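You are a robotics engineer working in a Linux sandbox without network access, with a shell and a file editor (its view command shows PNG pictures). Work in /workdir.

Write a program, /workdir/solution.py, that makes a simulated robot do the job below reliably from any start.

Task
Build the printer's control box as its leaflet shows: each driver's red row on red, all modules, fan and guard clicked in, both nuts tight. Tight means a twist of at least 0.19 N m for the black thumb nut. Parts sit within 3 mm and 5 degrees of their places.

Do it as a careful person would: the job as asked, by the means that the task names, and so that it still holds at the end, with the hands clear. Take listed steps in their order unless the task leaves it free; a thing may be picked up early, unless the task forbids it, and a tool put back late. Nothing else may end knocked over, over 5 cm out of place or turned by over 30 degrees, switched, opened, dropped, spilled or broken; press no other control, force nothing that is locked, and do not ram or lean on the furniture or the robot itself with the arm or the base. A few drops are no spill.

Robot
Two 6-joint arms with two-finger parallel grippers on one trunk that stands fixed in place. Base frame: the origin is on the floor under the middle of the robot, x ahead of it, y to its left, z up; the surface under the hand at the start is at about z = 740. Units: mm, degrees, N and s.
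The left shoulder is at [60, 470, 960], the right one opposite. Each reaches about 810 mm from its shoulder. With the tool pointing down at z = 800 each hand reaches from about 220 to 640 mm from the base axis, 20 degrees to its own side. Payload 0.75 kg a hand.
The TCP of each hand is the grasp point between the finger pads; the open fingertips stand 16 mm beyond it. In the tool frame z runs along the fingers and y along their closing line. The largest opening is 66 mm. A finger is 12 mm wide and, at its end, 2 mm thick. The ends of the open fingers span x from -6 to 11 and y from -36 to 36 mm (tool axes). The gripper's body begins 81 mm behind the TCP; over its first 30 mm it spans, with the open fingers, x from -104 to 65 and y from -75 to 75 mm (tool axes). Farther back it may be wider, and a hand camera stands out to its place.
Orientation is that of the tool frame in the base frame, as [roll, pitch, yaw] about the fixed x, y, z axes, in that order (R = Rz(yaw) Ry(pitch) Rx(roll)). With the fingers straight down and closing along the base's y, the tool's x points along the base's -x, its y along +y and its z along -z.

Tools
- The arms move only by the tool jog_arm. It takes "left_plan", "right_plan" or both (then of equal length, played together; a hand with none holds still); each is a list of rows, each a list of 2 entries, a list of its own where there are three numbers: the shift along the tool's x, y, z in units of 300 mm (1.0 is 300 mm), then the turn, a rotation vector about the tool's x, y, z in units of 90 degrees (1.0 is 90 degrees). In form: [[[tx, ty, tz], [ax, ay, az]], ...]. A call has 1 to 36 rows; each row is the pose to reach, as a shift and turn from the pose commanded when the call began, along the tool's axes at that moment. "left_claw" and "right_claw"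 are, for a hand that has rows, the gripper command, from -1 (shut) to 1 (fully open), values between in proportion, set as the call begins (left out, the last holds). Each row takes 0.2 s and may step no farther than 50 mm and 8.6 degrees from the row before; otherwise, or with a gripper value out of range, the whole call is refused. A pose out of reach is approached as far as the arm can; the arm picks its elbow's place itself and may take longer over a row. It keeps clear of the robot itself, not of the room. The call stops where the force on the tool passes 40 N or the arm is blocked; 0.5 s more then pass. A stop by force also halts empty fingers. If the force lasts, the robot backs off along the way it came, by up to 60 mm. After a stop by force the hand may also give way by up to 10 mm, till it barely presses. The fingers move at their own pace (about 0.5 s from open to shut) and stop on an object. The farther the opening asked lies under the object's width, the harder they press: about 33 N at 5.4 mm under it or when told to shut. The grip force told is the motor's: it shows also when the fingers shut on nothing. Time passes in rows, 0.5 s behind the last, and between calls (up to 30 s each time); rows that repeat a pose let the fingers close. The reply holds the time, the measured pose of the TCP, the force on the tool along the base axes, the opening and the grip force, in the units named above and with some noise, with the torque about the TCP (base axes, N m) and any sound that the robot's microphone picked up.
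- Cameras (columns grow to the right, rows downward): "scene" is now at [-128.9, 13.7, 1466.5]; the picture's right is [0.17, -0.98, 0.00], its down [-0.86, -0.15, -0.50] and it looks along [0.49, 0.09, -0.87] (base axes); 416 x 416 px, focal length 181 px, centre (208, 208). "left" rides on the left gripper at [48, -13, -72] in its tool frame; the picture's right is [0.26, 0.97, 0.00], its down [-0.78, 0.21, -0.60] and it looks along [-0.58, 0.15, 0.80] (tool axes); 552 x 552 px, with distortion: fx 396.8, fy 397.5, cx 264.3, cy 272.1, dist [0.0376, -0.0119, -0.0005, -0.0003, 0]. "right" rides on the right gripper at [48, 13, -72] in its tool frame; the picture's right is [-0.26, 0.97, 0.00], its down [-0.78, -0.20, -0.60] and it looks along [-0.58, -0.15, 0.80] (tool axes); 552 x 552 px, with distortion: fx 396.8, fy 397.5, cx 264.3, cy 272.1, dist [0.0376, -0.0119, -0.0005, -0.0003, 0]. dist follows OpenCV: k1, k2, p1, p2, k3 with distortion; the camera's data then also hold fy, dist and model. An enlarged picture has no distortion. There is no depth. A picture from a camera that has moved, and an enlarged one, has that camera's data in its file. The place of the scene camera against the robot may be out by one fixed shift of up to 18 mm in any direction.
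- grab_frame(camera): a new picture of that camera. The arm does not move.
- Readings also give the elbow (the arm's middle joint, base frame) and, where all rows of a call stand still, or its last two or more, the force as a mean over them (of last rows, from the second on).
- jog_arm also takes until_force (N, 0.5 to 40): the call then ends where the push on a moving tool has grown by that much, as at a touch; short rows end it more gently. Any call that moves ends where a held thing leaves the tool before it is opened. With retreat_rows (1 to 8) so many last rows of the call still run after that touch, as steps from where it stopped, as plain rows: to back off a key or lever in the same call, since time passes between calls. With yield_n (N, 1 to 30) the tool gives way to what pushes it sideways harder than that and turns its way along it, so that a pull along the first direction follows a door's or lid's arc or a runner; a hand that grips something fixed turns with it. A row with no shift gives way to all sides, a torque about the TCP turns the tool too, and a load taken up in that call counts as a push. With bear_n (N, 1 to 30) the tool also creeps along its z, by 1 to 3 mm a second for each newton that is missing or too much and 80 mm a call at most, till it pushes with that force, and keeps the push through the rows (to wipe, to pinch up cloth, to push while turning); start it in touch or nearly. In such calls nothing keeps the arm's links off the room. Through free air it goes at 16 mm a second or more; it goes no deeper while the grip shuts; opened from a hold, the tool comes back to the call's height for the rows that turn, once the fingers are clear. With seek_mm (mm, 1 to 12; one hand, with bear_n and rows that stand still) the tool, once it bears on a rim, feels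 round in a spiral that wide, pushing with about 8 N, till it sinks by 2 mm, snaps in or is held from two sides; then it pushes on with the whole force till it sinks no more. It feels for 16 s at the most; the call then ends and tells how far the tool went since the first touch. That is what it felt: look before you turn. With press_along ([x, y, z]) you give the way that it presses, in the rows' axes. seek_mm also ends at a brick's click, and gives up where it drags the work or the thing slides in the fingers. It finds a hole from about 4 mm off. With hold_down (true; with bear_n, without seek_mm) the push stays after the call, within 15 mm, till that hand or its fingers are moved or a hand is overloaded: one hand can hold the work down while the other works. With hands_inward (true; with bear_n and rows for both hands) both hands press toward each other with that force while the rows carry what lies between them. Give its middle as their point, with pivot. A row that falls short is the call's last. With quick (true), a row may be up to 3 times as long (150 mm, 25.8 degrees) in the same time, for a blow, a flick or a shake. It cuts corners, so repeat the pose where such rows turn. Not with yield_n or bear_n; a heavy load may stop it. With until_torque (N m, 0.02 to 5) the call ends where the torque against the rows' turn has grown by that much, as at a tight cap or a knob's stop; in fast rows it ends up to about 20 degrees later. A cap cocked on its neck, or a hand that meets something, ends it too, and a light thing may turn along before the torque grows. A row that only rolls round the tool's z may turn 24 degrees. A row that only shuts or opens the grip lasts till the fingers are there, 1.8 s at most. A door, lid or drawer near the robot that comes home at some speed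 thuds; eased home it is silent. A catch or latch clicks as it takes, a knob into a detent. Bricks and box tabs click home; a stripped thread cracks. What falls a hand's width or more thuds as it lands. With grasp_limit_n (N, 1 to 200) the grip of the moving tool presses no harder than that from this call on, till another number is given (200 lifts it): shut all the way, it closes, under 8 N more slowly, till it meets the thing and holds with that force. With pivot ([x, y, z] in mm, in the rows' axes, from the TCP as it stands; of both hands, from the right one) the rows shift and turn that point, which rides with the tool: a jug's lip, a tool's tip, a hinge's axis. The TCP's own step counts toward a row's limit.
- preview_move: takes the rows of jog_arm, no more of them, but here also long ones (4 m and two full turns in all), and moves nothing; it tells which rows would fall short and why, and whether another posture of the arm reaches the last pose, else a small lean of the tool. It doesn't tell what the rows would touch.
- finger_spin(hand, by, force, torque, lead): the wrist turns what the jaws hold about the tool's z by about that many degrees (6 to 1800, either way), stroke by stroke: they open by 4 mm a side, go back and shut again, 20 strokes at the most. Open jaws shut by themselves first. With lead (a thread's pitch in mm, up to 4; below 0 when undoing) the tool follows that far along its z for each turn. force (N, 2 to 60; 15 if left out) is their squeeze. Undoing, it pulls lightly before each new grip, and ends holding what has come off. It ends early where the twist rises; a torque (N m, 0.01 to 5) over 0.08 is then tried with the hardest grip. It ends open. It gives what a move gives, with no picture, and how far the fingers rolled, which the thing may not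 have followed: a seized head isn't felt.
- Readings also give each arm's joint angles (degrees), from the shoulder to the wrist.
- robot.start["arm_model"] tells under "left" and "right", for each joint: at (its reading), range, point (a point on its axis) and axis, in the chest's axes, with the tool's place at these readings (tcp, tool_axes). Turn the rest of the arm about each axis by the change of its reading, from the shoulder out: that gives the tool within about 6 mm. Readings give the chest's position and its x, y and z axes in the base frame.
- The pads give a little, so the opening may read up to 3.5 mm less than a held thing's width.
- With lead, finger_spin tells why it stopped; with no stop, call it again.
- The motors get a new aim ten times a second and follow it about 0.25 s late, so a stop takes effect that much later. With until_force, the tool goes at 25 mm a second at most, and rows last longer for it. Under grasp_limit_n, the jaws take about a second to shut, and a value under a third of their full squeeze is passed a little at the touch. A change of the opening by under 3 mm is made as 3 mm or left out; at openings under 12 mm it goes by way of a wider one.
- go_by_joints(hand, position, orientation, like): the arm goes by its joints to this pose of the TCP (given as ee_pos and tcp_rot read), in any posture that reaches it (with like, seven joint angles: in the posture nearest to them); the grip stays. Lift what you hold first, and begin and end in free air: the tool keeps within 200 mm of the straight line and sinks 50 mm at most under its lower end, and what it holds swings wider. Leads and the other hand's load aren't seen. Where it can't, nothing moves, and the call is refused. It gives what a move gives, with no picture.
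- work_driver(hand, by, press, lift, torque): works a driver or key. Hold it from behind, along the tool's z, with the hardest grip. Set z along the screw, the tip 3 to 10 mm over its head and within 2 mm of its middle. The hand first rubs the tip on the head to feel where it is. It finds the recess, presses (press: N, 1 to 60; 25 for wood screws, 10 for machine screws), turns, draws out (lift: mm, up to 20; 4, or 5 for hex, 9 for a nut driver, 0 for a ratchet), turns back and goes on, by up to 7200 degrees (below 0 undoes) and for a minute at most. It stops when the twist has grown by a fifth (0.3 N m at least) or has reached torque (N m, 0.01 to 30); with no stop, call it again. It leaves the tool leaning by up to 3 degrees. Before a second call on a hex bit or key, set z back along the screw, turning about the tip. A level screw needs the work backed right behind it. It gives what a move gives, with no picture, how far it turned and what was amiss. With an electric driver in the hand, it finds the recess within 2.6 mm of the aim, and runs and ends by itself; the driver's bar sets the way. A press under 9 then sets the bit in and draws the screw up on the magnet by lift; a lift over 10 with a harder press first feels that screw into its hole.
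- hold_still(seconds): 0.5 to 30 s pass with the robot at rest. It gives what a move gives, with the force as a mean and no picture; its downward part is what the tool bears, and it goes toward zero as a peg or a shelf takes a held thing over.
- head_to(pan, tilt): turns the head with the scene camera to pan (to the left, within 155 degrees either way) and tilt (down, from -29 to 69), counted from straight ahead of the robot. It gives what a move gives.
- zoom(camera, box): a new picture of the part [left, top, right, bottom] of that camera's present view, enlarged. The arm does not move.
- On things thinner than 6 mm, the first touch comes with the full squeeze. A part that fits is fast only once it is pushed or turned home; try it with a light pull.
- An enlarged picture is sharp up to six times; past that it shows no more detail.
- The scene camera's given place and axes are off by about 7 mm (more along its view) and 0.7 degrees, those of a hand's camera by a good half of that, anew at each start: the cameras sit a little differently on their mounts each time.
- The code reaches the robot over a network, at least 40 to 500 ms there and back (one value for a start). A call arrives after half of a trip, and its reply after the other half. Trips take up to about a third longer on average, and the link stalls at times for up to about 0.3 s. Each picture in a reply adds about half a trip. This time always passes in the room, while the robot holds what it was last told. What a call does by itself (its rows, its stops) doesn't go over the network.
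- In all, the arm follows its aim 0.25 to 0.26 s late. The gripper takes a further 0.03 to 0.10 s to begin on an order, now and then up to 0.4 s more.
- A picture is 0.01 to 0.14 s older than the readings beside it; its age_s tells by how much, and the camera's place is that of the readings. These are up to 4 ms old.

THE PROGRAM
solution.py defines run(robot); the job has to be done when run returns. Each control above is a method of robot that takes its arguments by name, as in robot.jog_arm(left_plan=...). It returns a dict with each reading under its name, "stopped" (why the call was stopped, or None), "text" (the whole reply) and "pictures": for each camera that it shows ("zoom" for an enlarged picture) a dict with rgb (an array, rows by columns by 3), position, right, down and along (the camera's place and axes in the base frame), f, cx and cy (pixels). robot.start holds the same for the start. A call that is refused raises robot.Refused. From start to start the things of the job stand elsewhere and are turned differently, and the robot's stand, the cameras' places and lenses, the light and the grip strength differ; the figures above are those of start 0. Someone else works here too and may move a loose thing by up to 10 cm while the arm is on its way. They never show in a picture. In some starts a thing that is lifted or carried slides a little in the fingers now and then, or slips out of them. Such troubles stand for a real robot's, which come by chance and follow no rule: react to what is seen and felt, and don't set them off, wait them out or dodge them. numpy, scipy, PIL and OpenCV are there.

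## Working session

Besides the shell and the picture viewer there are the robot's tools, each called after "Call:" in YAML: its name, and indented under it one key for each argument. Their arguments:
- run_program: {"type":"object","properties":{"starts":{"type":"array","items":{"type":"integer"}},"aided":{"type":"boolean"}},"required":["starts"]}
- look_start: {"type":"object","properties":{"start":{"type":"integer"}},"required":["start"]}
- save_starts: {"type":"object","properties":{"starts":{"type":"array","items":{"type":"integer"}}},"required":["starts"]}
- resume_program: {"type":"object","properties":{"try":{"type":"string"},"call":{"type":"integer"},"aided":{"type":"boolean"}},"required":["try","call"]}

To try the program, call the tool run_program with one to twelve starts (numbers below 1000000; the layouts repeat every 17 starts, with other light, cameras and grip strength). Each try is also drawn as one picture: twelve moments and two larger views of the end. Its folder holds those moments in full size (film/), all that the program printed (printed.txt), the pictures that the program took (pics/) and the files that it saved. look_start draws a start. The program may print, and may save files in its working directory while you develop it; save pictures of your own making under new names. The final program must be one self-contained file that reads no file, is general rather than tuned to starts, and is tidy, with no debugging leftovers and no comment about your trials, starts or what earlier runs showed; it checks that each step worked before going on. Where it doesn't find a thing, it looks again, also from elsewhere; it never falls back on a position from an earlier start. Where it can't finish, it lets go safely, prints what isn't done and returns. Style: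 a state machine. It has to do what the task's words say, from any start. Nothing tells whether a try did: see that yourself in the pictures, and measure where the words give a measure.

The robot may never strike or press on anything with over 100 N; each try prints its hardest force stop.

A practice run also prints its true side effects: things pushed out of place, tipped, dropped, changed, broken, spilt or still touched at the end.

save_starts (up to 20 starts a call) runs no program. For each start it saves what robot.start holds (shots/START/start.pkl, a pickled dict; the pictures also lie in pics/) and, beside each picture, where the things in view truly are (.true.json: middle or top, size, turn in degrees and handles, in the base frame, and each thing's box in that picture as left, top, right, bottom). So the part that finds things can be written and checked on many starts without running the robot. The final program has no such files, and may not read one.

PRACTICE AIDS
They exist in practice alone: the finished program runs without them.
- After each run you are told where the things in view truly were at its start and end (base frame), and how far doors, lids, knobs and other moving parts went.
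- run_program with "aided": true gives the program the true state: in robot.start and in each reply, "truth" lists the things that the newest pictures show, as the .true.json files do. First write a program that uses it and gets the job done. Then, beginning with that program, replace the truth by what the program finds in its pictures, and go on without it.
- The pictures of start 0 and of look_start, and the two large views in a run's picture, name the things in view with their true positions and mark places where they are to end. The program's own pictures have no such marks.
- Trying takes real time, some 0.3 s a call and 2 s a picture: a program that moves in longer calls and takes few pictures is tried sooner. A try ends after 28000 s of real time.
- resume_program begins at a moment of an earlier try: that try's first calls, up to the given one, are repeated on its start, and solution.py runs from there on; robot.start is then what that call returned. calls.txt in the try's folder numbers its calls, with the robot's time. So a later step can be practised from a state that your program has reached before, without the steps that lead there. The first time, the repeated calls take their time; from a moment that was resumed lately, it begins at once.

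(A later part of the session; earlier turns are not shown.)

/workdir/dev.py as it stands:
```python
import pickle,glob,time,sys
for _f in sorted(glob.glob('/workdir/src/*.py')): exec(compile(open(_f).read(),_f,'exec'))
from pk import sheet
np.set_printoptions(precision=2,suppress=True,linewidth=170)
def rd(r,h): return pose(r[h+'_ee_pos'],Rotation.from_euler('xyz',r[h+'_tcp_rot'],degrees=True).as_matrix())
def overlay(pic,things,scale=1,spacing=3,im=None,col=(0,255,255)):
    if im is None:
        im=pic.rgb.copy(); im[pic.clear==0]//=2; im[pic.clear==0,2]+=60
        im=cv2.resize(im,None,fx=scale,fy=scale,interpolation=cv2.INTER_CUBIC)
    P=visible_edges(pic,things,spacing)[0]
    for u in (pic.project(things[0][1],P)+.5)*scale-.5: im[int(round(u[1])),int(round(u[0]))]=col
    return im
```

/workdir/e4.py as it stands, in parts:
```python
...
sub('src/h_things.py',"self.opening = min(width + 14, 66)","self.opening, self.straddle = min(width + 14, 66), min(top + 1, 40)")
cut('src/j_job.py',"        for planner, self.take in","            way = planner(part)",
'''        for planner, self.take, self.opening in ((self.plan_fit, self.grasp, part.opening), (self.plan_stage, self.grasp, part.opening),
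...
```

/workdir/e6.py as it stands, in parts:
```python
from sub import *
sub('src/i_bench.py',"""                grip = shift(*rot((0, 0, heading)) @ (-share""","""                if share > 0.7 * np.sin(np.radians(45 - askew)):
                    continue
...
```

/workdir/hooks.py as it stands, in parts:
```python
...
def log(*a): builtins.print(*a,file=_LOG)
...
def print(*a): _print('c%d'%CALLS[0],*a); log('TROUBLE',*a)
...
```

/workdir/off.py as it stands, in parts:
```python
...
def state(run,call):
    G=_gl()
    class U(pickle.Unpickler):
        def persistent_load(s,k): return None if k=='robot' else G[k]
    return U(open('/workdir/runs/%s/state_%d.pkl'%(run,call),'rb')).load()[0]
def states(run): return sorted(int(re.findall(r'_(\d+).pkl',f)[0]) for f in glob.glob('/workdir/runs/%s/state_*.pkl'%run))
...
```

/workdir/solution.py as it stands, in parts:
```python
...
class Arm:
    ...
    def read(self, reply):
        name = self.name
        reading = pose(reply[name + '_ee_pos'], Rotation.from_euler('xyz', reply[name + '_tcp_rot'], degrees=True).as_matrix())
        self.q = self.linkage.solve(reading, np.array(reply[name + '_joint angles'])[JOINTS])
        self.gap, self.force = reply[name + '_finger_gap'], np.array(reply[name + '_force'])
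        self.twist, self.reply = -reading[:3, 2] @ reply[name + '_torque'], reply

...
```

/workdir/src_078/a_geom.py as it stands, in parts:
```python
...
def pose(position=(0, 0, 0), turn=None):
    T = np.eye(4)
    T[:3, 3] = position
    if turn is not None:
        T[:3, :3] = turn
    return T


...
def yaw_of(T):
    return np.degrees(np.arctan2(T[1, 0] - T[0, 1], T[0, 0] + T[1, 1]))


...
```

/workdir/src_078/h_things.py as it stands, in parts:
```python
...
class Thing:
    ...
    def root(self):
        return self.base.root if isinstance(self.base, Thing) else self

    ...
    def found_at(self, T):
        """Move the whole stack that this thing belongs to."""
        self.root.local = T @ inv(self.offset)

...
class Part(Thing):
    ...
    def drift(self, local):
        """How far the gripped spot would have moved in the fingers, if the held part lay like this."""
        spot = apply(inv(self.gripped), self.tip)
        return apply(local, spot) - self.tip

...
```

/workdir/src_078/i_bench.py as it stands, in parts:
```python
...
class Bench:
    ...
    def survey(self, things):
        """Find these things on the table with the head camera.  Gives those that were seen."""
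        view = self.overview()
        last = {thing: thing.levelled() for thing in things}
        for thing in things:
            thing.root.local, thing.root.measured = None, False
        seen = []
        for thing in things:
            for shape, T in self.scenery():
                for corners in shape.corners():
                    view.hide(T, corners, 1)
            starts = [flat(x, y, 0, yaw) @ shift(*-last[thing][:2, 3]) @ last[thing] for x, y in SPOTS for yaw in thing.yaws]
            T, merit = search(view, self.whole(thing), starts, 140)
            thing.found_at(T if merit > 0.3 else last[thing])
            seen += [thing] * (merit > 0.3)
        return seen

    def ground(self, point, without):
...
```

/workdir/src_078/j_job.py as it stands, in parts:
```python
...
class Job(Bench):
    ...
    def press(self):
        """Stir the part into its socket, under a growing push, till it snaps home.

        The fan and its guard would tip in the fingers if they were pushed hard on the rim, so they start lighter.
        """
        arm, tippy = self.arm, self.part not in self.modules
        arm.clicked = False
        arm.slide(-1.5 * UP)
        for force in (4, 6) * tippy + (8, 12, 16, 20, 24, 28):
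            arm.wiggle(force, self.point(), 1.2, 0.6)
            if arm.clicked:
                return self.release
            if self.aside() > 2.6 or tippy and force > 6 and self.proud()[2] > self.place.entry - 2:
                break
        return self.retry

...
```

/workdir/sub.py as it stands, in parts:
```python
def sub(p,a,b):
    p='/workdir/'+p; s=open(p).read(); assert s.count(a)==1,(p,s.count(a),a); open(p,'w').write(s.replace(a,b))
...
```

Call:
run_program:
  starts: [153,154,155,156,157,158,159,160,161,162,163,164]

```text
start 153: the program crashed; ended at 7 s after 12 calls; force stops 0; side effects: none; picture: runs/078_start153/film.png
truly, at the start (base frame, mm): steel base plate middle [487.0, 72.0, 775.0], turned -87.0 degrees; main board middle [472.0, 343.0, 766.0], turned -94.0 degrees; vented hood middle [635.0, 305.0, 772.0], turned -86.0 degrees; spacer sleeve middle [614.0, -47.0, 766.0], turned 107.0 degrees; spacer sleeve middle [630.0, -97.0, 766.0], turned 107.0 degrees; motor driver middle [478.0, -81.0, 761.0], turned -69.0 degrees; motor driver middle [492.0, -118.0, 761.0], turned -69.0 degrees; motor driver middle [507.0, -155.0, 761.0], turned -69.0 degrees; motor driver middle [521.0, -193.0, 761.0], turned -69.0 degrees; motor driver middle [478.0, -209.0, 761.0], turned -69.0 degrees; radio module middle [435.0, -97.0, 757.0], turned -69.0 degrees; heat sink middle [449.0, -135.0, 758.0], turned -69.0 degrees; heater relay middle [464.0, -172.0, 759.0], turned -69.0 degrees; terminal block middle [392.0, -114.0, 759.0], turned -69.0 degrees; terminal block middle [406.0, -151.0, 759.0], turned -69.0 degrees; red blade fuse middle [421.0, -188.0, 760.0], turned -69.0 degrees
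truly, at the end (base frame, mm): steel base plate middle [487.0, 72.0, 775.0], turned -87.0 degrees; main board middle [472.0, 343.0, 766.0], turned -94.0 degrees; vented hood middle [635.0, 305.0, 772.0], turned -86.0 degrees; spacer sleeve middle [614.0, -47.0, 766.0], turned 107.0 degrees; spacer sleeve middle [630.0, -97.0, 766.0], turned 107.0 degrees; motor driver middle [478.0, -81.0, 761.0], turned -69.0 degrees; motor driver middle [492.0, -118.0, 761.0], turned -69.0 degrees; motor driver middle [507.0, -155.0, 761.0], turned -69.0 degrees; motor driver middle [521.0, -193.0, 761.0], turned -69.0 degrees; motor driver middle [478.0, -209.0, 761.0], turned -69.0 degrees; radio module middle [435.0, -97.0, 757.0], turned -69.0 degrees; heat sink middle [449.0, -135.0, 758.0], turned -69.0 degrees; heater relay middle [464.0, -172.0, 759.0], turned -69.0 degrees; terminal block middle [392.0, -114.0, 759.0], turned -69.0 degrees; terminal block middle [406.0, -151.0, 759.0], turned -69.0 degrees; red blade fuse middle [421.0, -188.0, 760.0], turned -69.0 degrees
Traceback (most recent call last):
  File "solution.py", line 2087, in run
    job=JOB[0]=Job(Counting(robot)); drive(job,job.begin,globals().get('UNTIL'))
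                                     ~~~~~^^^^^^^^^^^^^^^^^^^^^^^^^^^^^^^^^^^^^^
  File "solution.py", line 2055, in drive
    state=job.advance(state)
  File "solution.py", line 1512, in advance
    return state()
  File "solution.py", line 1528, in begin
    seen = self.survey(kit)
  File "solution.py", line 2081, in survey
    seen=_survey(s,things); log('HIDING',lost.name,lost.pose[:3,3],yaw_of(lost.pose)); builtins.print('hiding',lost.name)
  File "solution.py", line 1289, in survey
    seen += [thing] * (merit > 0.3)
            ~~~~~~~~^~~~~~~~~~~~~~~
TypeError: can't multiply sequence by non-int of type 'numpy.bool'

start 154: the program crashed; ended at 8 s after 12 calls; force stops 0; side effects: none; picture: runs/078_start154/film.png
truly, at the start (base frame, mm): steel base plate middle [476.0, 78.0, 775.0], turned -82.0 degrees; main board middle [401.0, 328.0, 766.0], turned -122.0 degrees; vented hood middle [681.0, 306.0, 772.0], turned -99.0 degrees; spacer sleeve middle [629.0, -37.0, 766.0], turned 77.0 degrees; motor driver middle [475.0, -116.0, 761.0], turned -59.0 degrees; motor driver middle [477.0, -208.0, 761.0], turned -59.0 degrees; radio module middle [415.0, -105.0, 757.0], turned -59.0 degrees; heat sink middle [436.0, -139.0, 758.0], turned -59.0 degrees; heater relay middle [456.0, -174.0, 759.0], turned -59.0 degrees; terminal block middle [376.0, -128.0, 759.0], turned -59.0 degrees; terminal block middle [396.0, -163.0, 759.0], turned -59.0 degrees; red blade fuse middle [417.0, -197.0, 760.0], turned -59.0 degrees; yellow blade fuse middle [437.0, -231.0, 760.0], turned -59.0 degrees; cooling fan middle [618.0, 140.0, 750.0], turned -93.0 degrees; fan guard middle [622.0, 78.0, 745.0], turned -86.0 degrees; black thumb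 nut middle [607.0, -238.0, 747.0], turned 109.0 degrees
truly, at the end (base frame, mm): steel base plate middle [476.0, 78.0, 775.0], turned -82.0 degrees; main board middle [401.0, 328.0, 766.0], turned -122.0 degrees; vented hood middle [681.0, 306.0, 772.0], turned -99.0 degrees; spacer sleeve middle [629.0, -37.0, 766.0], turned 77.0 degrees; spacer sleeve middle [617.0, -88.0, 766.0], turned 77.0 degrees; motor driver middle [455.0, -81.0, 761.0], turned -59.0 degrees; motor driver middle [475.0, -116.0, 761.0], turned -59.0 degrees; motor driver middle [496.0, -150.0, 761.0], turned -59.0 degrees; motor driver middle [516.0, -184.0, 761.0], turned -59.0 degrees; motor driver middle [477.0, -208.0, 761.0], turned -59.0 degrees; radio module middle [415.0, -105.0, 757.0], turned -59.0 degrees; heat sink middle [436.0, -139.0, 758.0], turned -59.0 degrees; heater relay middle [456.0, -174.0, 759.0], turned -59.0 degrees; terminal block middle [376.0, -128.0, 759.0], turned -59.0 degrees; terminal block middle [396.0, -163.0, 759.0], turned -59.0 degrees; red blade fuse middle [417.0, -197.0, 760.0], turned -59.0 degrees
Traceback (most recent call last):
  File "solution.py", line 2087, in run
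    job=JOB[0]=Job(Counting(robot)); drive(job,job.begin,globals().get('UNTIL'))
                                     ~~~~~^^^^^^^^^^^^^^^^^^^^^^^^^^^^^^^^^^^^^^
  File "solution.py", line 2055, in drive
    state=job.advance(state)
  File "solution.py", line 1512, in advance
    return state()
  File "solution.py", line 1528, in begin
    seen = self.survey(kit)
  File "solution.py", line 2081, in survey
    seen=_survey(s,things); log('HIDING',lost.name,lost.pose[:3,3],yaw_of(lost.pose)); builtins.print('hiding',lost.name)
  File "solution.py", line 1289, in survey
    seen += [thing] * (merit > 0.3)
            ~~~~~~~~^~~~~~~~~~~~~~~
TypeError: can't multiply sequence by non-int of type 'numpy.bool'

start 155: the program crashed; ended at 10 s after 12 calls; force stops 0; side effects: none; picture: runs/078_start155/film.png
truly, at the start (base frame, mm): steel base plate middle [450.0, 79.0, 775.0], turned -88.0 degrees; main board middle [448.0, 350.0, 766.0], turned -95.0 degrees; vented hood middle [627.0, 304.0, 772.0], turned -90.0 degrees; spacer sleeve middle [633.0, -17.0, 766.0], turned 89.0 degrees; spacer sleeve middle [632.0, -69.0, 766.0], turned 89.0 degrees; motor driver middle [510.0, -139.0, 761.0], turned -81.0 degrees; motor driver middle [516.0, -179.0, 761.0], turned -81.0 degrees; motor driver middle [523.0, -218.0, 761.0], turned -81.0 degrees; motor driver middle [477.0, -226.0, 761.0], turned -81.0 degrees; radio module middle [458.0, -107.0, 757.0], turned -81.0 degrees; heat sink middle [464.0, -147.0, 758.0], turned -81.0 degrees; heater relay middle [471.0, -186.0, 759.0], turned -81.0 degrees; terminal block middle [412.0, -115.0, 759.0], turned -81.0 degrees; terminal block middle [419.0, -154.0, 759.0], turned -81.0 degrees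; red blade fuse middle [426.0, -194.0, 760.0], turned -81.0 degrees; yellow blade fuse middle [432.0, -233.0, 760.0], turned -81.0 degrees
truly, at the end (base frame, mm): steel base plate middle [450.0, 79.0, 775.0], turned -88.0 degrees; main board middle [448.0, 350.0, 766.0], turned -95.0 degrees; vented hood middle [627.0, 304.0, 772.0], turned -90.0 degrees; spacer sleeve middle [633.0, -17.0, 766.0], turned 89.0 degrees; spacer sleeve middle [632.0, -69.0, 766.0], turned 89.0 degrees; motor driver middle [503.0, -100.0, 761.0], turned -81.0 degrees; motor driver middle [510.0, -139.0, 761.0], turned -81.0 degrees; motor driver middle [516.0, -179.0, 761.0], turned -81.0 degrees; motor driver middle [523.0, -218.0, 761.0], turned -81.0 degrees; motor driver middle [477.0, -226.0, 761.0], turned -81.0 degrees; radio module middle [458.0, -107.0, 757.0], turned -81.0 degrees; heat sink middle [464.0, -147.0, 758.0], turned -81.0 degrees; heater relay middle [471.0, -186.0, 759.0], turned -81.0 degrees; terminal block middle [412.0, -115.0, 759.0], turned -81.0 degrees; terminal block middle [419.0, -154.0, 759.0], turned -81.0 degrees; red blade fuse middle [426.0, -194.0, 760.0], turned -81.0 degrees
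Traceback (most recent call last):
  File "solution.py", line 2087, in run
    job=JOB[0]=Job(Counting(robot)); drive(job,job.begin,globals().get('UNTIL'))
                                     ~~~~~^^^^^^^^^^^^^^^^^^^^^^^^^^^^^^^^^^^^^^
  File "solution.py", line 2055, in drive
    state=job.advance(state)
  File "solution.py", line 1512, in advance
    return state()
  File "solution.py", line 1528, in begin
    seen = self.survey(kit)
  File "solution.py", line 2081, in survey
    seen=_survey(s,things); log('HIDING',lost.name,lost.pose[:3,3],yaw_of(lost.pose)); builtins.print('hiding',lost.name)
  File "solution.py", line 1289, in survey
    seen += [thing] * (merit > 0.3)
            ~~~~~~~~^~~~~~~~~~~~~~~
TypeError: can't multiply sequence by non-int of type 'numpy.bool'

start 156: the program crashed; ended at 8 s after 12 calls; force stops 0; side effects: none; picture: runs/078_start156/film.png
truly, at the start (base frame, mm): steel base plate middle [448.0, 73.0, 775.0], turned -100.0 degrees; main board middle [360.0, 321.0, 766.0], turned -87.0 degrees; vented hood middle [694.0, 314.0, 772.0], turned -99.0 degrees; spacer sleeve middle [574.0, -34.0, 766.0], turned 94.0 degrees; motor driver middle [426.0, -91.0, 761.0], turned -81.0 degrees; motor driver middle [432.0, -130.0, 761.0], turned -81.0 degrees; motor driver middle [438.0, -170.0, 761.0], turned -81.0 degrees; motor driver middle [445.0, -209.0, 761.0], turned -81.0 degrees; motor driver middle [399.0, -216.0, 761.0], turned -81.0 degrees; radio module middle [380.0, -98.0, 757.0], turned -81.0 degrees; heat sink middle [387.0, -137.0, 758.0], turned -81.0 degrees; heater relay middle [393.0, -177.0, 759.0], turned -81.0 degrees; terminal block middle [335.0, -105.0, 759.0], turned -81.0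 degrees; terminal block middle [341.0, -145.0, 759.0], turned -81.0 degrees; red blade fuse middle [348.0, -184.0, 760.0], turned -81.0 degrees; yellow blade fuse middle [354.0, -224.0, 760.0], turned -81.0 degrees
truly, at the end (base frame, mm): steel base plate middle [448.0, 73.0, 775.0], turned -100.0 degrees; main board middle [360.0, 321.0, 766.0], turned -87.0 degrees; vented hood middle [694.0, 314.0, 772.0], turned -99.0 degrees; spacer sleeve middle [574.0, -34.0, 766.0], turned 94.0 degrees; spacer sleeve middle [577.0, -85.0, 766.0], turned 94.0 degrees; motor driver middle [426.0, -91.0, 761.0], turned -81.0 degrees; motor driver middle [432.0, -130.0, 761.0], turned -81.0 degrees; motor driver middle [438.0, -170.0, 761.0], turned -81.0 degrees; motor driver middle [445.0, -209.0, 761.0], turned -81.0 degrees; motor driver middle [399.0, -216.0, 761.0], turned -81.0 degrees; radio module middle [380.0, -98.0, 757.0], turned -81.0 degrees; heat sink middle [387.0, -137.0, 758.0], turned -81.0 degrees; heater relay middle [393.0, -177.0, 759.0], turned -81.0 degrees; terminal block middle [335.0, -105.0, 759.0], turned -81.0 degrees; terminal block middle [341.0, -145.0, 759.0], turned -81.0 degrees; cooling fan middle [621.0, 143.0, 750.0], turned -119.0 degrees
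Traceback (most recent call last):
  File "solution.py", line 2087, in run
    job=JOB[0]=Job(Counting(robot)); drive(job,job.begin,globals().get('UNTIL'))
                                     ~~~~~^^^^^^^^^^^^^^^^^^^^^^^^^^^^^^^^^^^^^^
  File "solution.py", line 2055, in drive
    state=job.advance(state)
  File "solution.py", line 1512, in advance
    return state()
  File "solution.py", line 1528, in begin
    seen = self.survey(kit)
  File "solution.py", line 2081, in survey
    seen=_survey(s,things); log('HIDING',lost.name,lost.pose[:3,3],yaw_of(lost.pose)); builtins.print('hiding',lost.name)
  File "solution.py", line 1289, in survey
    seen += [thing] * (merit > 0.3)
            ~~~~~~~~^~~~~~~~~~~~~~~
TypeError: can't multiply sequence by non-int of type 'numpy.bool'

start 157: the program crashed; ended at 8 s after 12 calls; force stops 0; side effects: none; picture: runs/078_start157/film.png
truly, at the start (base frame, mm): steel base plate middle [455.0, 71.0, 775.0], turned -95.0 degrees; main board middle [421.0, 303.0, 766.0], turned -89.0 degrees; vented hood middle [665.0, 334.0, 772.0], turned -72.0 degrees; spacer sleeve middle [597.0, -40.0, 766.0], turned 107.0 degrees; spacer sleeve middle [612.0, -90.0, 766.0], turned 107.0 degrees; motor driver middle [518.0, -133.0, 761.0], turned -100.0 degrees; motor driver middle [512.0, -172.0, 761.0], turned -100.0 degrees; motor driver middle [505.0, -212.0, 761.0], turned -100.0 degrees; motor driver middle [498.0, -251.0, 761.0], turned -100.0 degrees; motor driver middle [453.0, -243.0, 761.0], turned -100.0 degrees; radio module middle [473.0, -125.0, 757.0], turned -100.0 degrees; heat sink middle [466.0, -164.0, 758.0], turned -100.0 degrees; heater relay middle [459.0, -204.0, 759.0], turned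 -100.0 degrees; terminal block middle [428.0, -117.0, 759.0], turned -100.0 degrees; terminal block middle [421.0, -156.0, 759.0], turned -100.0 degrees; red blade fuse middle [414.0, -196.0, 760.0], turned -100.0 degrees
truly, at the end (base frame, mm): steel base plate middle [455.0, 71.0, 775.0], turned -95.0 degrees; main board middle [421.0, 303.0, 766.0], turned -89.0 degrees; vented hood middle [665.0, 334.0, 772.0], turned -72.0 degrees; spacer sleeve middle [597.0, -40.0, 766.0], turned 107.0 degrees; spacer sleeve middle [612.0, -90.0, 766.0], turned 107.0 degrees; motor driver middle [518.0, -133.0, 761.0], turned -100.0 degrees; motor driver middle [512.0, -172.0, 761.0], turned -100.0 degrees; motor driver middle [505.0, -212.0, 761.0], turned -100.0 degrees; motor driver middle [498.0, -251.0, 761.0], turned -100.0 degrees; motor driver middle [453.0, -243.0, 761.0], turned -100.0 degrees; radio module middle [473.0, -125.0, 757.0], turned -100.0 degrees; heat sink middle [466.0, -164.0, 758.0], turned -100.0 degrees; heater relay middle [459.0, -204.0, 759.0], turned -100.0 degrees; terminal block middle [428.0, -117.0, 759.0], turned -100.0 degrees; terminal block middle [421.0, -156.0, 759.0], turned -100.0 degrees; red blade fuse middle [414.0, -196.0, 760.0], turned -100.0 degrees
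Traceback (most recent call last):
  File "solution.py", line 2087, in run
    job=JOB[0]=Job(Counting(robot)); drive(job,job.begin,globals().get('UNTIL'))
                                     ~~~~~^^^^^^^^^^^^^^^^^^^^^^^^^^^^^^^^^^^^^^
  File "solution.py", line 2055, in drive
    state=job.advance(state)
  File "solution.py", line 1512, in advance
    return state()
  File "solution.py", line 1528, in begin
    seen = self.survey(kit)
  File "solution.py", line 2081, in survey
    seen=_survey(s,things); log('HIDING',lost.name,lost.pose[:3,3],yaw_of(lost.pose)); builtins.print('hiding',lost.name)
  File "solution.py", line 1289, in survey
    seen += [thing] * (merit > 0.3)
            ~~~~~~~~^~~~~~~~~~~~~~~
TypeError: can't multiply sequence by non-int of type 'numpy.bool'

start 158: the program crashed; ended at 9 s after 12 calls; force stops 0; side effects: none; picture: runs/078_start158/film.png
truly, at the start (base frame, mm): steel base plate middle [471.0, 76.0, 775.0], turned -96.0 degrees; main board middle [455.0, 333.0, 766.0], turned -91.0 degrees; vented hood middle [642.0, 315.0, 772.0], turned -90.0 degrees; spacer sleeve middle [608.0, -30.0, 766.0], turned 107.0 degrees; spacer sleeve middle [623.0, -79.0, 766.0], turned 107.0 degrees; motor driver middle [530.0, -77.0, 761.0], turned -88.0 degrees; motor driver middle [531.0, -117.0, 761.0], turned -88.0 degrees; motor driver middle [533.0, -157.0, 761.0], turned -88.0 degrees; motor driver middle [534.0, -197.0, 761.0], turned -88.0 degrees; motor driver middle [488.0, -199.0, 761.0], turned -88.0 degrees; radio module middle [484.0, -79.0, 757.0], turned -88.0 degrees; heat sink middle [485.0, -119.0, 758.0], turned -88.0 degrees; heater relay middle [487.0, -159.0, 759.0], turned -88.0 degrees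; terminal block middle [439.0, -120.0, 759.0], turned -88.0 degrees; red blade fuse middle [441.0, -160.0, 760.0], turned -88.0 degrees; yellow blade fuse middle [442.0, -200.0, 760.0], turned -88.0 degrees
truly, at the end (base frame, mm): steel base plate middle [471.0, 76.0, 775.0], turned -96.0 degrees; main board middle [455.0, 333.0, 766.0], turned -91.0 degrees; vented hood middle [642.0, 315.0, 772.0], turned -90.0 degrees; spacer sleeve middle [608.0, -30.0, 766.0], turned 107.0 degrees; spacer sleeve middle [623.0, -79.0, 766.0], turned 107.0 degrees; motor driver middle [530.0, -77.0, 761.0], turned -88.0 degrees; motor driver middle [531.0, -117.0, 761.0], turned -88.0 degrees; motor driver middle [533.0, -157.0, 761.0], turned -88.0 degrees; motor driver middle [534.0, -197.0, 761.0], turned -88.0 degrees; motor driver middle [488.0, -199.0, 761.0], turned -88.0 degrees; radio module middle [484.0, -79.0, 757.0], turned -88.0 degrees; heat sink middle [485.0, -119.0, 758.0], turned -88.0 degrees; heater relay middle [487.0, -159.0, 759.0], turned -88.0 degrees; terminal block middle [438.0, -80.0, 759.0], turned -88.0 degrees; terminal block middle [439.0, -120.0, 759.0], turned -88.0 degrees; red blade fuse middle [441.0, -160.0, 760.0], turned -88.0 degrees
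Traceback (most recent call last):
  File "solution.py", line 2087, in run
    job=JOB[0]=Job(Counting(robot)); drive(job,job.begin,globals().get('UNTIL'))
                                     ~~~~~^^^^^^^^^^^^^^^^^^^^^^^^^^^^^^^^^^^^^^
  File "solution.py", line 2055, in drive
    state=job.advance(state)
  File "solution.py", line 1512, in advance
    return state()
  File "solution.py", line 1528, in begin
    seen = self.survey(kit)
  File "solution.py", line 2081, in survey
    seen=_survey(s,things); log('HIDING',lost.name,lost.pose[:3,3],yaw_of(lost.pose)); builtins.print('hiding',lost.name)
  File "solution.py", line 1289, in survey
    seen += [thing] * (merit > 0.3)
            ~~~~~~~~^~~~~~~~~~~~~~~
TypeError: can't multiply sequence by non-int of type 'numpy.bool'

start 159: the program crashed; ended at 9 s after 12 calls; force stops 0; side effects: none; picture: runs/078_start159/film.png
truly, at the start (base frame, mm): steel base plate middle [448.0, 78.0, 775.0], turned -97.0 degrees; main board middle [499.0, 356.0, 766.0], turned -93.0 degrees; vented hood middle [685.0, 329.0, 772.0], turned -75.0 degrees; spacer sleeve middle [619.0, -53.0, 766.0], turned 79.0 degrees; spacer sleeve middle [609.0, -104.0, 766.0], turned 79.0 degrees; motor driver middle [462.0, -115.0, 761.0], turned -64.0 degrees; motor driver middle [479.0, -151.0, 761.0], turned -64.0 degrees; motor driver middle [497.0, -187.0, 761.0], turned -64.0 degrees; motor driver middle [514.0, -223.0, 761.0], turned -64.0 degrees; motor driver middle [473.0, -243.0, 761.0], turned -64.0 degrees; radio module middle [420.0, -135.0, 757.0], turned -64.0 degrees; heat sink middle [438.0, -171.0, 758.0], turned -64.0 degrees; heater relay middle [455.0, -207.0, 759.0], turned -64.0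 degrees; terminal block middle [379.0, -156.0, 759.0], turned -64.0 degrees; terminal block middle [396.0, -192.0, 759.0], turned -64.0 degrees; red blade fuse middle [414.0, -228.0, 760.0], turned -64.0 degrees
truly, at the end (base frame, mm): steel base plate middle [448.0, 78.0, 775.0], turned -97.0 degrees; main board middle [499.0, 356.0, 766.0], turned -93.0 degrees; vented hood middle [685.0, 329.0, 772.0], turned -75.0 degrees; spacer sleeve middle [619.0, -53.0, 766.0], turned 79.0 degrees; spacer sleeve middle [609.0, -104.0, 766.0], turned 79.0 degrees; motor driver middle [462.0, -115.0, 761.0], turned -64.0 degrees; motor driver middle [479.0, -151.0, 761.0], turned -64.0 degrees; motor driver middle [497.0, -187.0, 761.0], turned -64.0 degrees; motor driver middle [514.0, -223.0, 761.0], turned -64.0 degrees; motor driver middle [473.0, -243.0, 761.0], turned -64.0 degrees; radio module middle [420.0, -135.0, 757.0], turned -64.0 degrees; heat sink middle [438.0, -171.0, 758.0], turned -64.0 degrees; heater relay middle [455.0, -207.0, 759.0], turned -64.0 degrees; terminal block middle [379.0, -156.0, 759.0], turned -64.0 degrees; terminal block middle [396.0, -192.0, 759.0], turned -64.0 degrees; red blade fuse middle [414.0, -228.0, 760.0], turned -64.0 degrees
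Traceback (most recent call last):
  File "solution.py", line 2087, in run
    job=JOB[0]=Job(Counting(robot)); drive(job,job.begin,globals().get('UNTIL'))
                                     ~~~~~^^^^^^^^^^^^^^^^^^^^^^^^^^^^^^^^^^^^^^
  File "solution.py", line 2055, in drive
    state=job.advance(state)
  File "solution.py", line 1512, in advance
    return state()
  File "solution.py", line 1528, in begin
    seen = self.survey(kit)
  File "solution.py", line 2081, in survey
    seen=_survey(s,things); log('HIDING',lost.name,lost.pose[:3,3],yaw_of(lost.pose)); builtins.print('hiding',lost.name)
  File "solution.py", line 1289, in survey
    seen += [thing] * (merit > 0.3)
            ~~~~~~~~^~~~~~~~~~~~~~~
TypeError: can't multiply sequence by non-int of type 'numpy.bool'

start 160: the program crashed; ended at 7 s after 12 calls; force stops 0; side effects: none; picture: runs/078_start160/film.png
truly, at the start (base frame, mm): steel base plate middle [481.0, 65.0, 775.0], turned -95.0 degrees; main board middle [435.0, 359.0, 766.0], turned -105.0 degrees; vented hood middle [690.0, 342.0, 772.0], turned -87.0 degrees; spacer sleeve middle [638.0, -21.0, 766.0], turned 68.0 degrees; spacer sleeve middle [618.0, -70.0, 766.0], turned 68.0 degrees; motor driver middle [496.0, -127.0, 761.0], turned -111.0 degrees; motor driver middle [481.0, -165.0, 761.0], turned -111.0 degrees; motor driver middle [467.0, -202.0, 761.0], turned -111.0 degrees; motor driver middle [453.0, -240.0, 761.0], turned -111.0 degrees; motor driver middle [410.0, -223.0, 761.0], turned -111.0 degrees; radio module middle [453.0, -111.0, 757.0], turned -111.0 degrees; heat sink middle [438.0, -148.0, 758.0], turned -111.0 degrees; heater relay middle [424.0, -186.0, 759.0], turned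 -111.0 degrees; terminal block middle [410.0, -95.0, 759.0], turned -111.0 degrees; terminal block middle [395.0, -132.0, 759.0], turned -111.0 degrees; red blade fuse middle [381.0, -169.0, 760.0], turned -111.0 degrees
truly, at the end (base frame, mm): steel base plate middle [481.0, 65.0, 775.0], turned -95.0 degrees; main board middle [435.0, 359.0, 766.0], turned -105.0 degrees; vented hood middle [690.0, 342.0, 772.0], turned -87.0 degrees; spacer sleeve middle [638.0, -21.0, 766.0], turned 68.0 degrees; spacer sleeve middle [618.0, -70.0, 766.0], turned 68.0 degrees; motor driver middle [496.0, -127.0, 761.0], turned -111.0 degrees; motor driver middle [481.0, -165.0, 761.0], turned -111.0 degrees; motor driver middle [467.0, -202.0, 761.0], turned -111.0 degrees; motor driver middle [453.0, -240.0, 761.0], turned -111.0 degrees; motor driver middle [410.0, -223.0, 761.0], turned -111.0 degrees; radio module middle [453.0, -111.0, 757.0], turned -111.0 degrees; heat sink middle [438.0, -148.0, 758.0], turned -111.0 degrees; heater relay middle [424.0, -186.0, 759.0], turned -111.0 degrees; terminal block middle [410.0, -95.0, 759.0], turned -111.0 degrees; terminal block middle [395.0, -132.0, 759.0], turned -111.0 degrees; red blade fuse middle [381.0, -169.0, 760.0], turned -111.0 degrees
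Traceback (most recent call last):
  File "solution.py", line 2087, in run
    job=JOB[0]=Job(Counting(robot)); drive(job,job.begin,globals().get('UNTIL'))
                                     ~~~~~^^^^^^^^^^^^^^^^^^^^^^^^^^^^^^^^^^^^^^
  File "solution.py", line 2055, in drive
    state=job.advance(state)
  File "solution.py", line 1512, in advance
    return state()
  File "solution.py", line 1528, in begin
    seen = self.survey(kit)
  File "solution.py", line 2081, in survey
    seen=_survey(s,things); log('HIDING',lost.name,lost.pose[:3,3],yaw_of(lost.pose)); builtins.print('hiding',lost.name)
  File "solution.py", line 1289, in survey
    seen += [thing] * (merit > 0.3)
            ~~~~~~~~^~~~~~~~~~~~~~~
TypeError: can't multiply sequence by non-int of type 'numpy.bool'

start 161: the program crashed; ended at 7 s after 12 calls; force stops 0; side effects: none; picture: runs/078_start161/film.png
truly, at the start (base frame, mm): steel base plate middle [485.0, 76.0, 775.0], turned -86.0 degrees; main board middle [428.0, 322.0, 766.0], turned -108.0 degrees; vented hood middle [642.0, 315.0, 772.0], turned -90.0 degrees; spacer sleeve middle [643.0, -45.0, 766.0], turned 62.0 degrees; spacer sleeve middle [618.0, -91.0, 766.0], turned 62.0 degrees; motor driver middle [386.0, -79.0, 761.0], turned -84.0 degrees; motor driver middle [390.0, -119.0, 761.0], turned -84.0 degrees; motor driver middle [394.0, -158.0, 761.0], turned -84.0 degrees; motor driver middle [398.0, -198.0, 761.0], turned -84.0 degrees; motor driver middle [352.0, -203.0, 761.0], turned -84.0 degrees; radio module middle [340.0, -83.0, 757.0], turned -84.0 degrees; heat sink middle [344.0, -123.0, 758.0], turned -84.0 degrees; heater relay middle [348.0, -163.0, 759.0], turned -84.0 degrees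; terminal block middle [294.0, -88.0, 759.0], turned -84.0 degrees; terminal block middle [298.0, -128.0, 759.0], turned -84.0 degrees; red blade fuse middle [302.0, -168.0, 760.0], turned -84.0 degrees
truly, at the end (base frame, mm): steel base plate middle [485.0, 76.0, 775.0], turned -86.0 degrees; main board middle [428.0, 322.0, 766.0], turned -108.0 degrees; vented hood middle [642.0, 315.0, 772.0], turned -90.0 degrees; spacer sleeve middle [643.0, -45.0, 766.0], turned 62.0 degrees; spacer sleeve middle [618.0, -91.0, 766.0], turned 62.0 degrees; motor driver middle [386.0, -79.0, 761.0], turned -84.0 degrees; motor driver middle [390.0, -119.0, 761.0], turned -84.0 degrees; motor driver middle [394.0, -158.0, 761.0], turned -84.0 degrees; motor driver middle [398.0, -198.0, 761.0], turned -84.0 degrees; radio module middle [340.0, -83.0, 757.0], turned -84.0 degrees; heat sink middle [344.0, -123.0, 758.0], turned -84.0 degrees; cooling fan middle [609.0, 171.0, 750.0], turned -100.0 degrees; fan guard middle [637.0, 80.0, 745.0], turned -119.0 degrees; black thumb nut middle [664.0, -161.0, 747.0], turned 117.0 degrees; black thumb nut middle [487.0, -232.0, 747.0], turned 127.0 degrees; poppy pane middle [433.0, -430.0, 792.0], turned -90.0 degrees
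Traceback (most recent call last):
  File "solution.py", line 2087, in run
    job=JOB[0]=Job(Counting(robot)); drive(job,job.begin,globals().get('UNTIL'))
                                     ~~~~~^^^^^^^^^^^^^^^^^^^^^^^^^^^^^^^^^^^^^^
  File "solution.py", line 2055, in drive
    state=job.advance(state)
  File "solution.py", line 1512, in advance
    return state()
  File "solution.py", line 1528, in begin
    seen = self.survey(kit)
  File "solution.py", line 2081, in survey
    seen=_survey(s,things); log('HIDING',lost.name,lost.pose[:3,3],yaw_of(lost.pose)); builtins.print('hiding',lost.name)
  File "solution.py", line 1289, in survey
    seen += [thing] * (merit > 0.3)
            ~~~~~~~~^~~~~~~~~~~~~~~
TypeError: can't multiply sequence by non-int of type 'numpy.bool'

start 162: the program crashed; ended at 6 s after 12 calls; force stops 0; side effects: none; picture: runs/078_start162/film.png
truly, at the start (base frame, mm): steel base plate middle [466.0, 96.0, 775.0], turned -89.0 degrees; main board middle [467.0, 319.0, 766.0], turned -104.0 degrees; vented hood middle [642.0, 315.0, 772.0], turned -90.0 degrees; spacer sleeve middle [582.0, 0.0, 766.0], turned 87.0 degrees; spacer sleeve middle [579.0, -52.0, 766.0], turned 87.0 degrees; motor driver middle [432.0, -108.0, 761.0], turned -59.0 degrees; motor driver middle [453.0, -142.0, 761.0], turned -59.0 degrees; motor driver middle [473.0, -177.0, 761.0], turned -59.0 degrees; motor driver middle [494.0, -211.0, 761.0], turned -59.0 degrees; motor driver middle [455.0, -235.0, 761.0], turned -59.0 degrees; radio module middle [393.0, -132.0, 757.0], turned -59.0 degrees; heat sink middle [413.0, -166.0, 758.0], turned -59.0 degrees; heater relay middle [434.0, -201.0, 759.0], turned -59.0 degrees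; terminal block middle [353.0, -156.0, 759.0], turned -59.0 degrees; terminal block middle [374.0, -190.0, 759.0], turned -59.0 degrees; red blade fuse middle [395.0, -224.0, 760.0], turned -59.0 degrees
truly, at the end (base frame, mm): steel base plate middle [466.0, 96.0, 775.0], turned -89.0 degrees; main board middle [467.0, 319.0, 766.0], turned -104.0 degrees; vented hood middle [642.0, 315.0, 772.0], turned -90.0 degrees; spacer sleeve middle [582.0, 0.0, 766.0], turned 87.0 degrees; spacer sleeve middle [579.0, -52.0, 766.0], turned 87.0 degrees; motor driver middle [432.0, -108.0, 761.0], turned -59.0 degrees; motor driver middle [453.0, -142.0, 761.0], turned -59.0 degrees; motor driver middle [473.0, -177.0, 761.0], turned -59.0 degrees; motor driver middle [494.0, -211.0, 761.0], turned -59.0 degrees; motor driver middle [455.0, -235.0, 761.0], turned -59.0 degrees; radio module middle [393.0, -132.0, 757.0], turned -59.0 degrees; heat sink middle [413.0, -166.0, 758.0], turned -59.0 degrees; heater relay middle [434.0, -201.0, 759.0], turned -59.0 degrees; terminal block middle [353.0, -156.0, 759.0], turned -59.0 degrees; terminal block middle [374.0, -190.0, 759.0], turned -59.0 degrees; red blade fuse middle [395.0, -224.0, 760.0], turned -59.0 degrees
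Traceback (most recent call last):
  File "solution.py", line 2087, in run
    job=JOB[0]=Job(Counting(robot)); drive(job,job.begin,globals().get('UNTIL'))
                                     ~~~~~^^^^^^^^^^^^^^^^^^^^^^^^^^^^^^^^^^^^^^
  File "solution.py", line 2055, in drive
    state=job.advance(state)
  File "solution.py", line 1512, in advance
    return state()
  File "solution.py", line 1528, in begin
    seen = self.survey(kit)
  File "solution.py", line 2081, in survey
    seen=_survey(s,things); log('HIDING',lost.name,lost.pose[:3,3],yaw_of(lost.pose)); builtins.print('hiding',lost.name)
  File "solution.py", line 1289, in survey
    seen += [thing] * (merit > 0.3)
            ~~~~~~~~^~~~~~~~~~~~~~~
TypeError: can't multiply sequence by non-int of type 'numpy.bool'

start 163: the program crashed; ended at 10 s after 12 calls; force stops 0; side effects: none; picture: runs/078_start163/film.png
truly, at the start (base frame, mm): steel base plate middle [479.0, 74.0, 775.0], turned -93.0 degrees; main board middle [391.0, 338.0, 766.0], turned -61.0 degrees; vented hood middle [642.0, 315.0, 772.0], turned -90.0 degrees; spacer sleeve middle [605.0, -36.0, 766.0], turned 101.0 degrees; motor driver middle [485.0, -141.0, 761.0], turned -72.0 degrees; motor driver middle [497.0, -179.0, 761.0], turned -72.0 degrees; motor driver middle [509.0, -217.0, 761.0], turned -72.0 degrees; motor driver middle [466.0, -231.0, 761.0], turned -72.0 degrees; heat sink middle [441.0, -155.0, 758.0], turned -72.0 degrees; heater relay middle [453.0, -193.0, 759.0], turned -72.0 degrees; terminal block middle [397.0, -169.0, 759.0], turned -72.0 degrees; red blade fuse middle [410.0, -207.0, 760.0], turned -72.0 degrees; yellow blade fuse middle [422.0, -245.0, 760.0], turned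 -72.0 degrees; cooling fan middle [625.0, 115.0, 750.0], turned -60.0 degrees; fan guard middle [644.0, 44.0, 745.0], turned -89.0 degrees; black thumb nut middle [623.0, -217.0, 747.0], turned 74.0 degrees
truly, at the end (base frame, mm): steel base plate middle [479.0, 74.0, 775.0], turned -93.0 degrees; main board middle [391.0, 338.0, 766.0], turned -61.0 degrees; vented hood middle [642.0, 315.0, 772.0], turned -90.0 degrees; spacer sleeve middle [605.0, -36.0, 766.0], turned 101.0 degrees; spacer sleeve middle [615.0, -87.0, 766.0], turned 101.0 degrees; motor driver middle [472.0, -103.0, 761.0], turned -72.0 degrees; motor driver middle [485.0, -141.0, 761.0], turned -72.0 degrees; motor driver middle [497.0, -179.0, 761.0], turned -72.0 degrees; motor driver middle [509.0, -217.0, 761.0], turned -72.0 degrees; motor driver middle [466.0, -231.0, 761.0], turned -72.0 degrees; radio module middle [429.0, -117.0, 757.0], turned -72.0 degrees; heat sink middle [441.0, -155.0, 758.0], turned -72.0 degrees; heater relay middle [453.0, -193.0, 759.0], turned -72.0 degrees; terminal block middle [385.0, -131.0, 759.0], turned -72.0 degrees; terminal block middle [397.0, -169.0, 759.0], turned -72.0 degrees; red blade fuse middle [410.0, -207.0, 760.0], turned -72.0 degrees
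Traceback (most recent call last):
  File "solution.py", line 2087, in run
    job=JOB[0]=Job(Counting(robot)); drive(job,job.begin,globals().get('UNTIL'))
                                     ~~~~~^^^^^^^^^^^^^^^^^^^^^^^^^^^^^^^^^^^^^^
  File "solution.py", line 2055, in drive
    state=job.advance(state)
  File "solution.py", line 1512, in advance
    return state()
  File "solution.py", line 1528, in begin
    seen = self.survey(kit)
  File "solution.py", line 2081, in survey
    seen=_survey(s,things); log('HIDING',lost.name,lost.pose[:3,3],yaw_of(lost.pose)); builtins.print('hiding',lost.name)
  File "solution.py", line 1289, in survey
    seen += [thing] * (merit > 0.3)
            ~~~~~~~~^~~~~~~~~~~~~~~
TypeError: can't multiply sequence by non-int of type 'numpy.bool'

start 164: the program crashed; ended at 7 s after 12 calls; force stops 0; side effects: none; picture: runs/078_start164/film.png
truly, at the start (base frame, mm): steel base plate middle [465.0, 70.0, 775.0], turned -94.0 degrees; main board middle [347.0, 300.0, 766.0], turned -107.0 degrees; vented hood middle [631.0, 330.0, 772.0], turned -89.0 degrees; spacer sleeve middle [674.0, -55.0, 766.0], turned 65.0 degrees; spacer sleeve middle [653.0, -103.0, 766.0], turned 65.0 degrees; motor driver middle [513.0, -150.0, 761.0], turned -112.0 degrees; motor driver middle [498.0, -187.0, 761.0], turned -112.0 degrees; motor driver middle [483.0, -224.0, 761.0], turned -112.0 degrees; motor driver middle [468.0, -261.0, 761.0], turned -112.0 degrees; motor driver middle [425.0, -244.0, 761.0], turned -112.0 degrees; radio module middle [471.0, -133.0, 757.0], turned -112.0 degrees; heat sink middle [456.0, -170.0, 758.0], turned -112.0 degrees; heater relay middle [441.0, -207.0, 759.0], turned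 -112.0 degrees; terminal block middle [428.0, -115.0, 759.0], turned -112.0 degrees; terminal block middle [413.0, -152.0, 759.0], turned -112.0 degrees; red blade fuse middle [398.0, -189.0, 760.0], turned -112.0 degrees
truly, at the end (base frame, mm): steel base plate middle [465.0, 70.0, 775.0], turned -94.0 degrees; main board middle [347.0, 300.0, 766.0], turned -107.0 degrees; vented hood middle [631.0, 330.0, 772.0], turned -89.0 degrees; spacer sleeve middle [674.0, -55.0, 766.0], turned 65.0 degrees; spacer sleeve middle [653.0, -103.0, 766.0], turned 65.0 degrees; motor driver middle [513.0, -150.0, 761.0], turned -112.0 degrees; motor driver middle [498.0, -187.0, 761.0], turned -112.0 degrees; motor driver middle [483.0, -224.0, 761.0], turned -112.0 degrees; motor driver middle [468.0, -261.0, 761.0], turned -112.0 degrees; motor driver middle [425.0, -244.0, 761.0], turned -112.0 degrees; radio module middle [471.0, -133.0, 757.0], turned -112.0 degrees; heat sink middle [456.0, -170.0, 758.0], turned -112.0 degrees; heater relay middle [441.0, -207.0, 759.0], turned -112.0 degrees; terminal block middle [428.0, -115.0, 759.0], turned -112.0 degrees; terminal block middle [413.0, -152.0, 759.0], turned -112.0 degrees; red blade fuse middle [398.0, -189.0, 760.0], turned -112.0 degrees
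Traceback (most recent call last):
  File "solution.py", line 2087, in run
    job=JOB[0]=Job(Counting(robot)); drive(job,job.begin,globals().get('UNTIL'))
                                     ~~~~~^^^^^^^^^^^^^^^^^^^^^^^^^^^^^^^^^^^^^^
  File "solution.py", line 2055, in drive
    state=job.advance(state)
  File "solution.py", line 1512, in advance
    return state()
  File "solution.py", line 1528, in begin
    seen = self.survey(kit)
  File "solution.py", line 2081, in survey
    seen=_survey(s,things); log('HIDING',lost.name,lost.pose[:3,3],yaw_of(lost.pose)); builtins.print('hiding',lost.name)
  File "solution.py", line 1289, in survey
    seen += [thing] * (merit > 0.3)
            ~~~~~~~~^~~~~~~~~~~~~~~
TypeError: can't multiply sequence by non-int of type 'numpy.bool'
```

```bash
cd /workdir && python - <<'EOF'
from sub import *
sub('src/i_bench.py','''            thing.found_at(T if merit > 0.3 else last[thing])
            seen += [thing] * (merit > 0.3)
''','''            thing.found_at(T if merit > 0.3 else last[thing])
            if merit > 0.3:
                seen.append(thing)
''')
sub('src/j_job.py','''        arm, tippy = self.arm, self.part not in self.modules
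''','''        arm, tippy = self.arm, self.part in (self.fan, self.guard)
''')
sub('src/j_job.py','''        for force in (4, 6) * tippy + (8, 12, 16, 20, 24, 28):''','''        for force in (4, 6, 8, 12, 16, 20, 24, 28)[0 if tippy else 2:]:''')
EOF
cat > hide.py <<'EOF'

_survey=Bench.survey
def survey(s,things):
    if len(things)<5: return _survey(s,things)
    k=int(abs(sum(s.robot.start['left_joint angles'])+sum(s.robot.start['right_ee_pos']))*10+0.5)%9
    lost=[things[k] for k in globals().get('HIDE',[k])]; old=[t.root.local.copy() for t in lost]
    seen=_survey(s,things)
    for t,o in zip(lost,old):
        log('HIDING',t.name,t.pose[:3,3],yaw_of(t.pose)); builtins.print('hiding',t.name); t.root.local=o
    return [t for t in seen if t not in lost]
Bench.survey=survey
EOF
./B - "$(cat hide.py)
HIDE=[2,3,6,7]
UNTIL=lambda j,n: n=='offer'"; head -3 runs/078_start153/calls.txt
```

```text
1 2.2 s go_by_joints
2 4.2 s go_by_joints
3 5.4 s head_to
```

Call:
resume_program:
  try: "078_start153"
  call: 1

```text
start 153: the program ran to its end; ended at 304 s after 126 calls; force stops 0; side effects: cb board is still touched; picture: runs/079_start153/film.png
truly, at the start (base frame, mm): steel base plate middle [487.0, 72.0, 775.0], turned -87.0 degrees; main board middle [472.0, 343.0, 766.0], turned -94.0 degrees; vented hood middle [635.0, 305.0, 772.0], turned -86.0 degrees; spacer sleeve middle [614.0, -47.0, 766.0], turned 107.0 degrees; spacer sleeve middle [630.0, -97.0, 766.0], turned 107.0 degrees; motor driver middle [478.0, -81.0, 761.0], turned -69.0 degrees; motor driver middle [492.0, -118.0, 761.0], turned -69.0 degrees; motor driver middle [507.0, -155.0, 761.0], turned -69.0 degrees; motor driver middle [521.0, -193.0, 761.0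], turned -69.0 degrees; motor driver middle [478.0, -209.0, 761.0], turned -69.0 degrees; radio module middle [435.0, -97.0, 757.0], turned -69.0 degrees; heat sink middle [449.0, -135.0, 758.0], turned -69.0 degrees; heater relay middle [464.0, -172.0, 759.0], turned -69.0 degrees; terminal block middle [392.0, -114.0, 759.0], turned -69.0 degrees; terminal block middle [406.0, -151.0, 759.0], turned -69.0 degrees; red blade fuse middle [421.0, -188.0, 760.0], turned -69.0 degrees
truly, at the end (base frame, mm): steel base plate middle [487.0, 72.0, 775.0], turned -87.0 degrees; main board middle [483.0, 90.0, 879.0], turned -88.0 degrees; vented hood middle [635.0, 305.0, 772.0], turned -86.0 degrees; spacer sleeve middle [614.0, -47.0, 766.0], turned 107.0 degrees; motor driver middle [478.0, -81.0, 761.0], turned -69.0 degrees; motor driver middle [492.0, -118.0, 761.0], turned -69.0 degrees; radio module middle [435.0, -97.0, 757.0], turned -69.0 degrees; heat sink middle [449.0, -135.0, 758.0], turned -69.0 degrees; terminal block middle [392.0, -114.0, 759.0], turned -69.0 degrees; terminal block middle [406.0, -151.0, 759.0], turned -69.0 degrees; cooling fan middle [663.0, 137.0, 750.0], turned -88.0 degrees; fan guard middle [625.0, 25.0, 745.0], turned -76.0 degrees; module holder middle [457.0, -153.0, 748.0], turned -69.0 degrees; peg strip middle [622.0, -72.0, 750.0], turned -73.0 degrees; board rest middle [472.0, 343.0, 747.0], turned -94.0 degrees; poppy pane middle [434.0, -430.0, 792.0], turned -90.0 degrees
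hiding base plate
hiding main board
hiding fan guard
hiding left nut
```

```bash
cd /workdir && grep -E 'HIDING|search merit|hunt|^--| look ' runs/079_start153/log.txt | cut -c1-140 | sed -n 10,60p; python - <<'EOF'
from off import *
j=state('079_start153',states('079_start153')[0])
for t in (j.plate,j.board,j.guard,*j.nuts,j.hood,j.fan): print(t.name,t.pose[:3,3],round(yaw_of(t.pose)))
print(j.drift[:2,3])
EOF
```

```text
   search merit 0.76 (array([ 638.62, -226.17,  740.  ]), -93, 0) 0.4s
HIDING base plate [501.32  67.05 740.01] -88.4343158966708
HIDING main board [489.82 342.78 755.61] -94.60551864771483
HIDING fan guard [637.97  16.6  740.  ] -77.38506509793176
HIDING left nut [ 610.62 -175.5   740.  ] -87.09343684142237
   search merit 0.82 (array([489.51,  86.99, 736.31]), -89, 3) 1.7s
   v6 c16 hunt doubt 12 share 0.69 moved [-1.23 -2.58  1.33 -0.24  0.3  -0.04] 0.2s
   search merit 0.19 (array([ 435.95, -117.03,  766.56]), -78, 2) 2.2s
   search merit 0.17 (array([400.97, -51.57, 783.43]), -75, 0) 2.2s
   search merit 0.19 (array([721.96, -44.09, 829.76]), -118, 1) 2.1s
   search merit 0.22 (array([ 419.87, -175.88,  780.08]), -74, 2) 1.7s
   search merit 0.63 (array([468.22, 351.7 , 755.04]), -96, 3) 1.7s
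   v36 c30 hunt doubt 12 share 0.80 moved [ 0.34  0.11  2.04 -0.61 -0.03 -0.12] 0.2s
   search merit 0.34 (array([456.14, -51.91, 763.92]), -74, 10) 1.8s
   search merit 0.34 (array([360.78, -48.13, 792.56]), -71, 2) 1.7s
   search merit 0.89 (array([621.88,  32.74, 731.44]), -78, 3) 1.4s
   v54 c38 hunt doubt 12 share 0.81 moved [ 5.83 -3.09  5.44 -0.21 -0.31  0.29] 0.3s
   search merit 0.25 (array([577.8 , -11.95, 781.25]), -91, 6) 0.3s
   search merit 0.27 (array([406.87, -63.62, 770.02]), -86, 6) 0.3s
   search merit 0.28 (array([599.03,  45.14, 762.84]), -97, 2) 0.3s
   search merit 0.34 (array([ 396.32, -150.13,  769.08]), -97, 13) 0.2s
   search merit 0.34 (array([402.59, 379.72, 774.36]), -96, 10) 0.3s
   search merit 0.71 (array([ 592.78, -157.62,  749.68]), -88, 5) 0.3s
   v61 c55 hunt doubt 12 share 0.70 moved [ 3.69 -3.76 -2.32 -0.44 -0.83  3.89] 0.2s
-- choose main board  @426s
-- preview main board  
   v84 c115 look doubt 10 share 0.63 moved [-1.    0.06 -0.24 -0.01  0.    0.12] 0.5s
-- approach main board l tilt 0  
   v85 c117 look doubt 20 share 0.79 moved [-0.21 -0.31  0.49  0.   -0.03 -0.02] 0.6s
   v86 c119 look doubt 3 share 0.71 moved [ 0.29 -0.13  0.05 -0.1   0.05  0.01] 0.5s
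-- grasp main board  
-- lift main board  
-- carry main board  
-- offer main board  
base plate [494.43  70.65 740.  ] -88
main board [476.82 342.71 755.6 ] -94
fan guard [631.02  23.54 740.  ] -78
left nut [ 599.78 -167.49  740.  ] -84
right nut [ 641.93 -232.27  740.  ] -93
hood [656.51 293.99 740.01] -87
fan [682.11 123.12 740.  ] -89
[ 3.31 -6.1 ]
```

```bash
cd /workdir && ./B && rm -rf src_078 src_080 && cp -r src src_080 && python - <<'EOF'
import ast,sys
src=open('/workdir/solution.py').read()
ast.parse(src); print((4, 6, 8, 12)[0 if True else 2:], (4,6,8,12)[0 if False else 2:])
EOF
```

```text
(4, 6, 8, 12) (8, 12)
```

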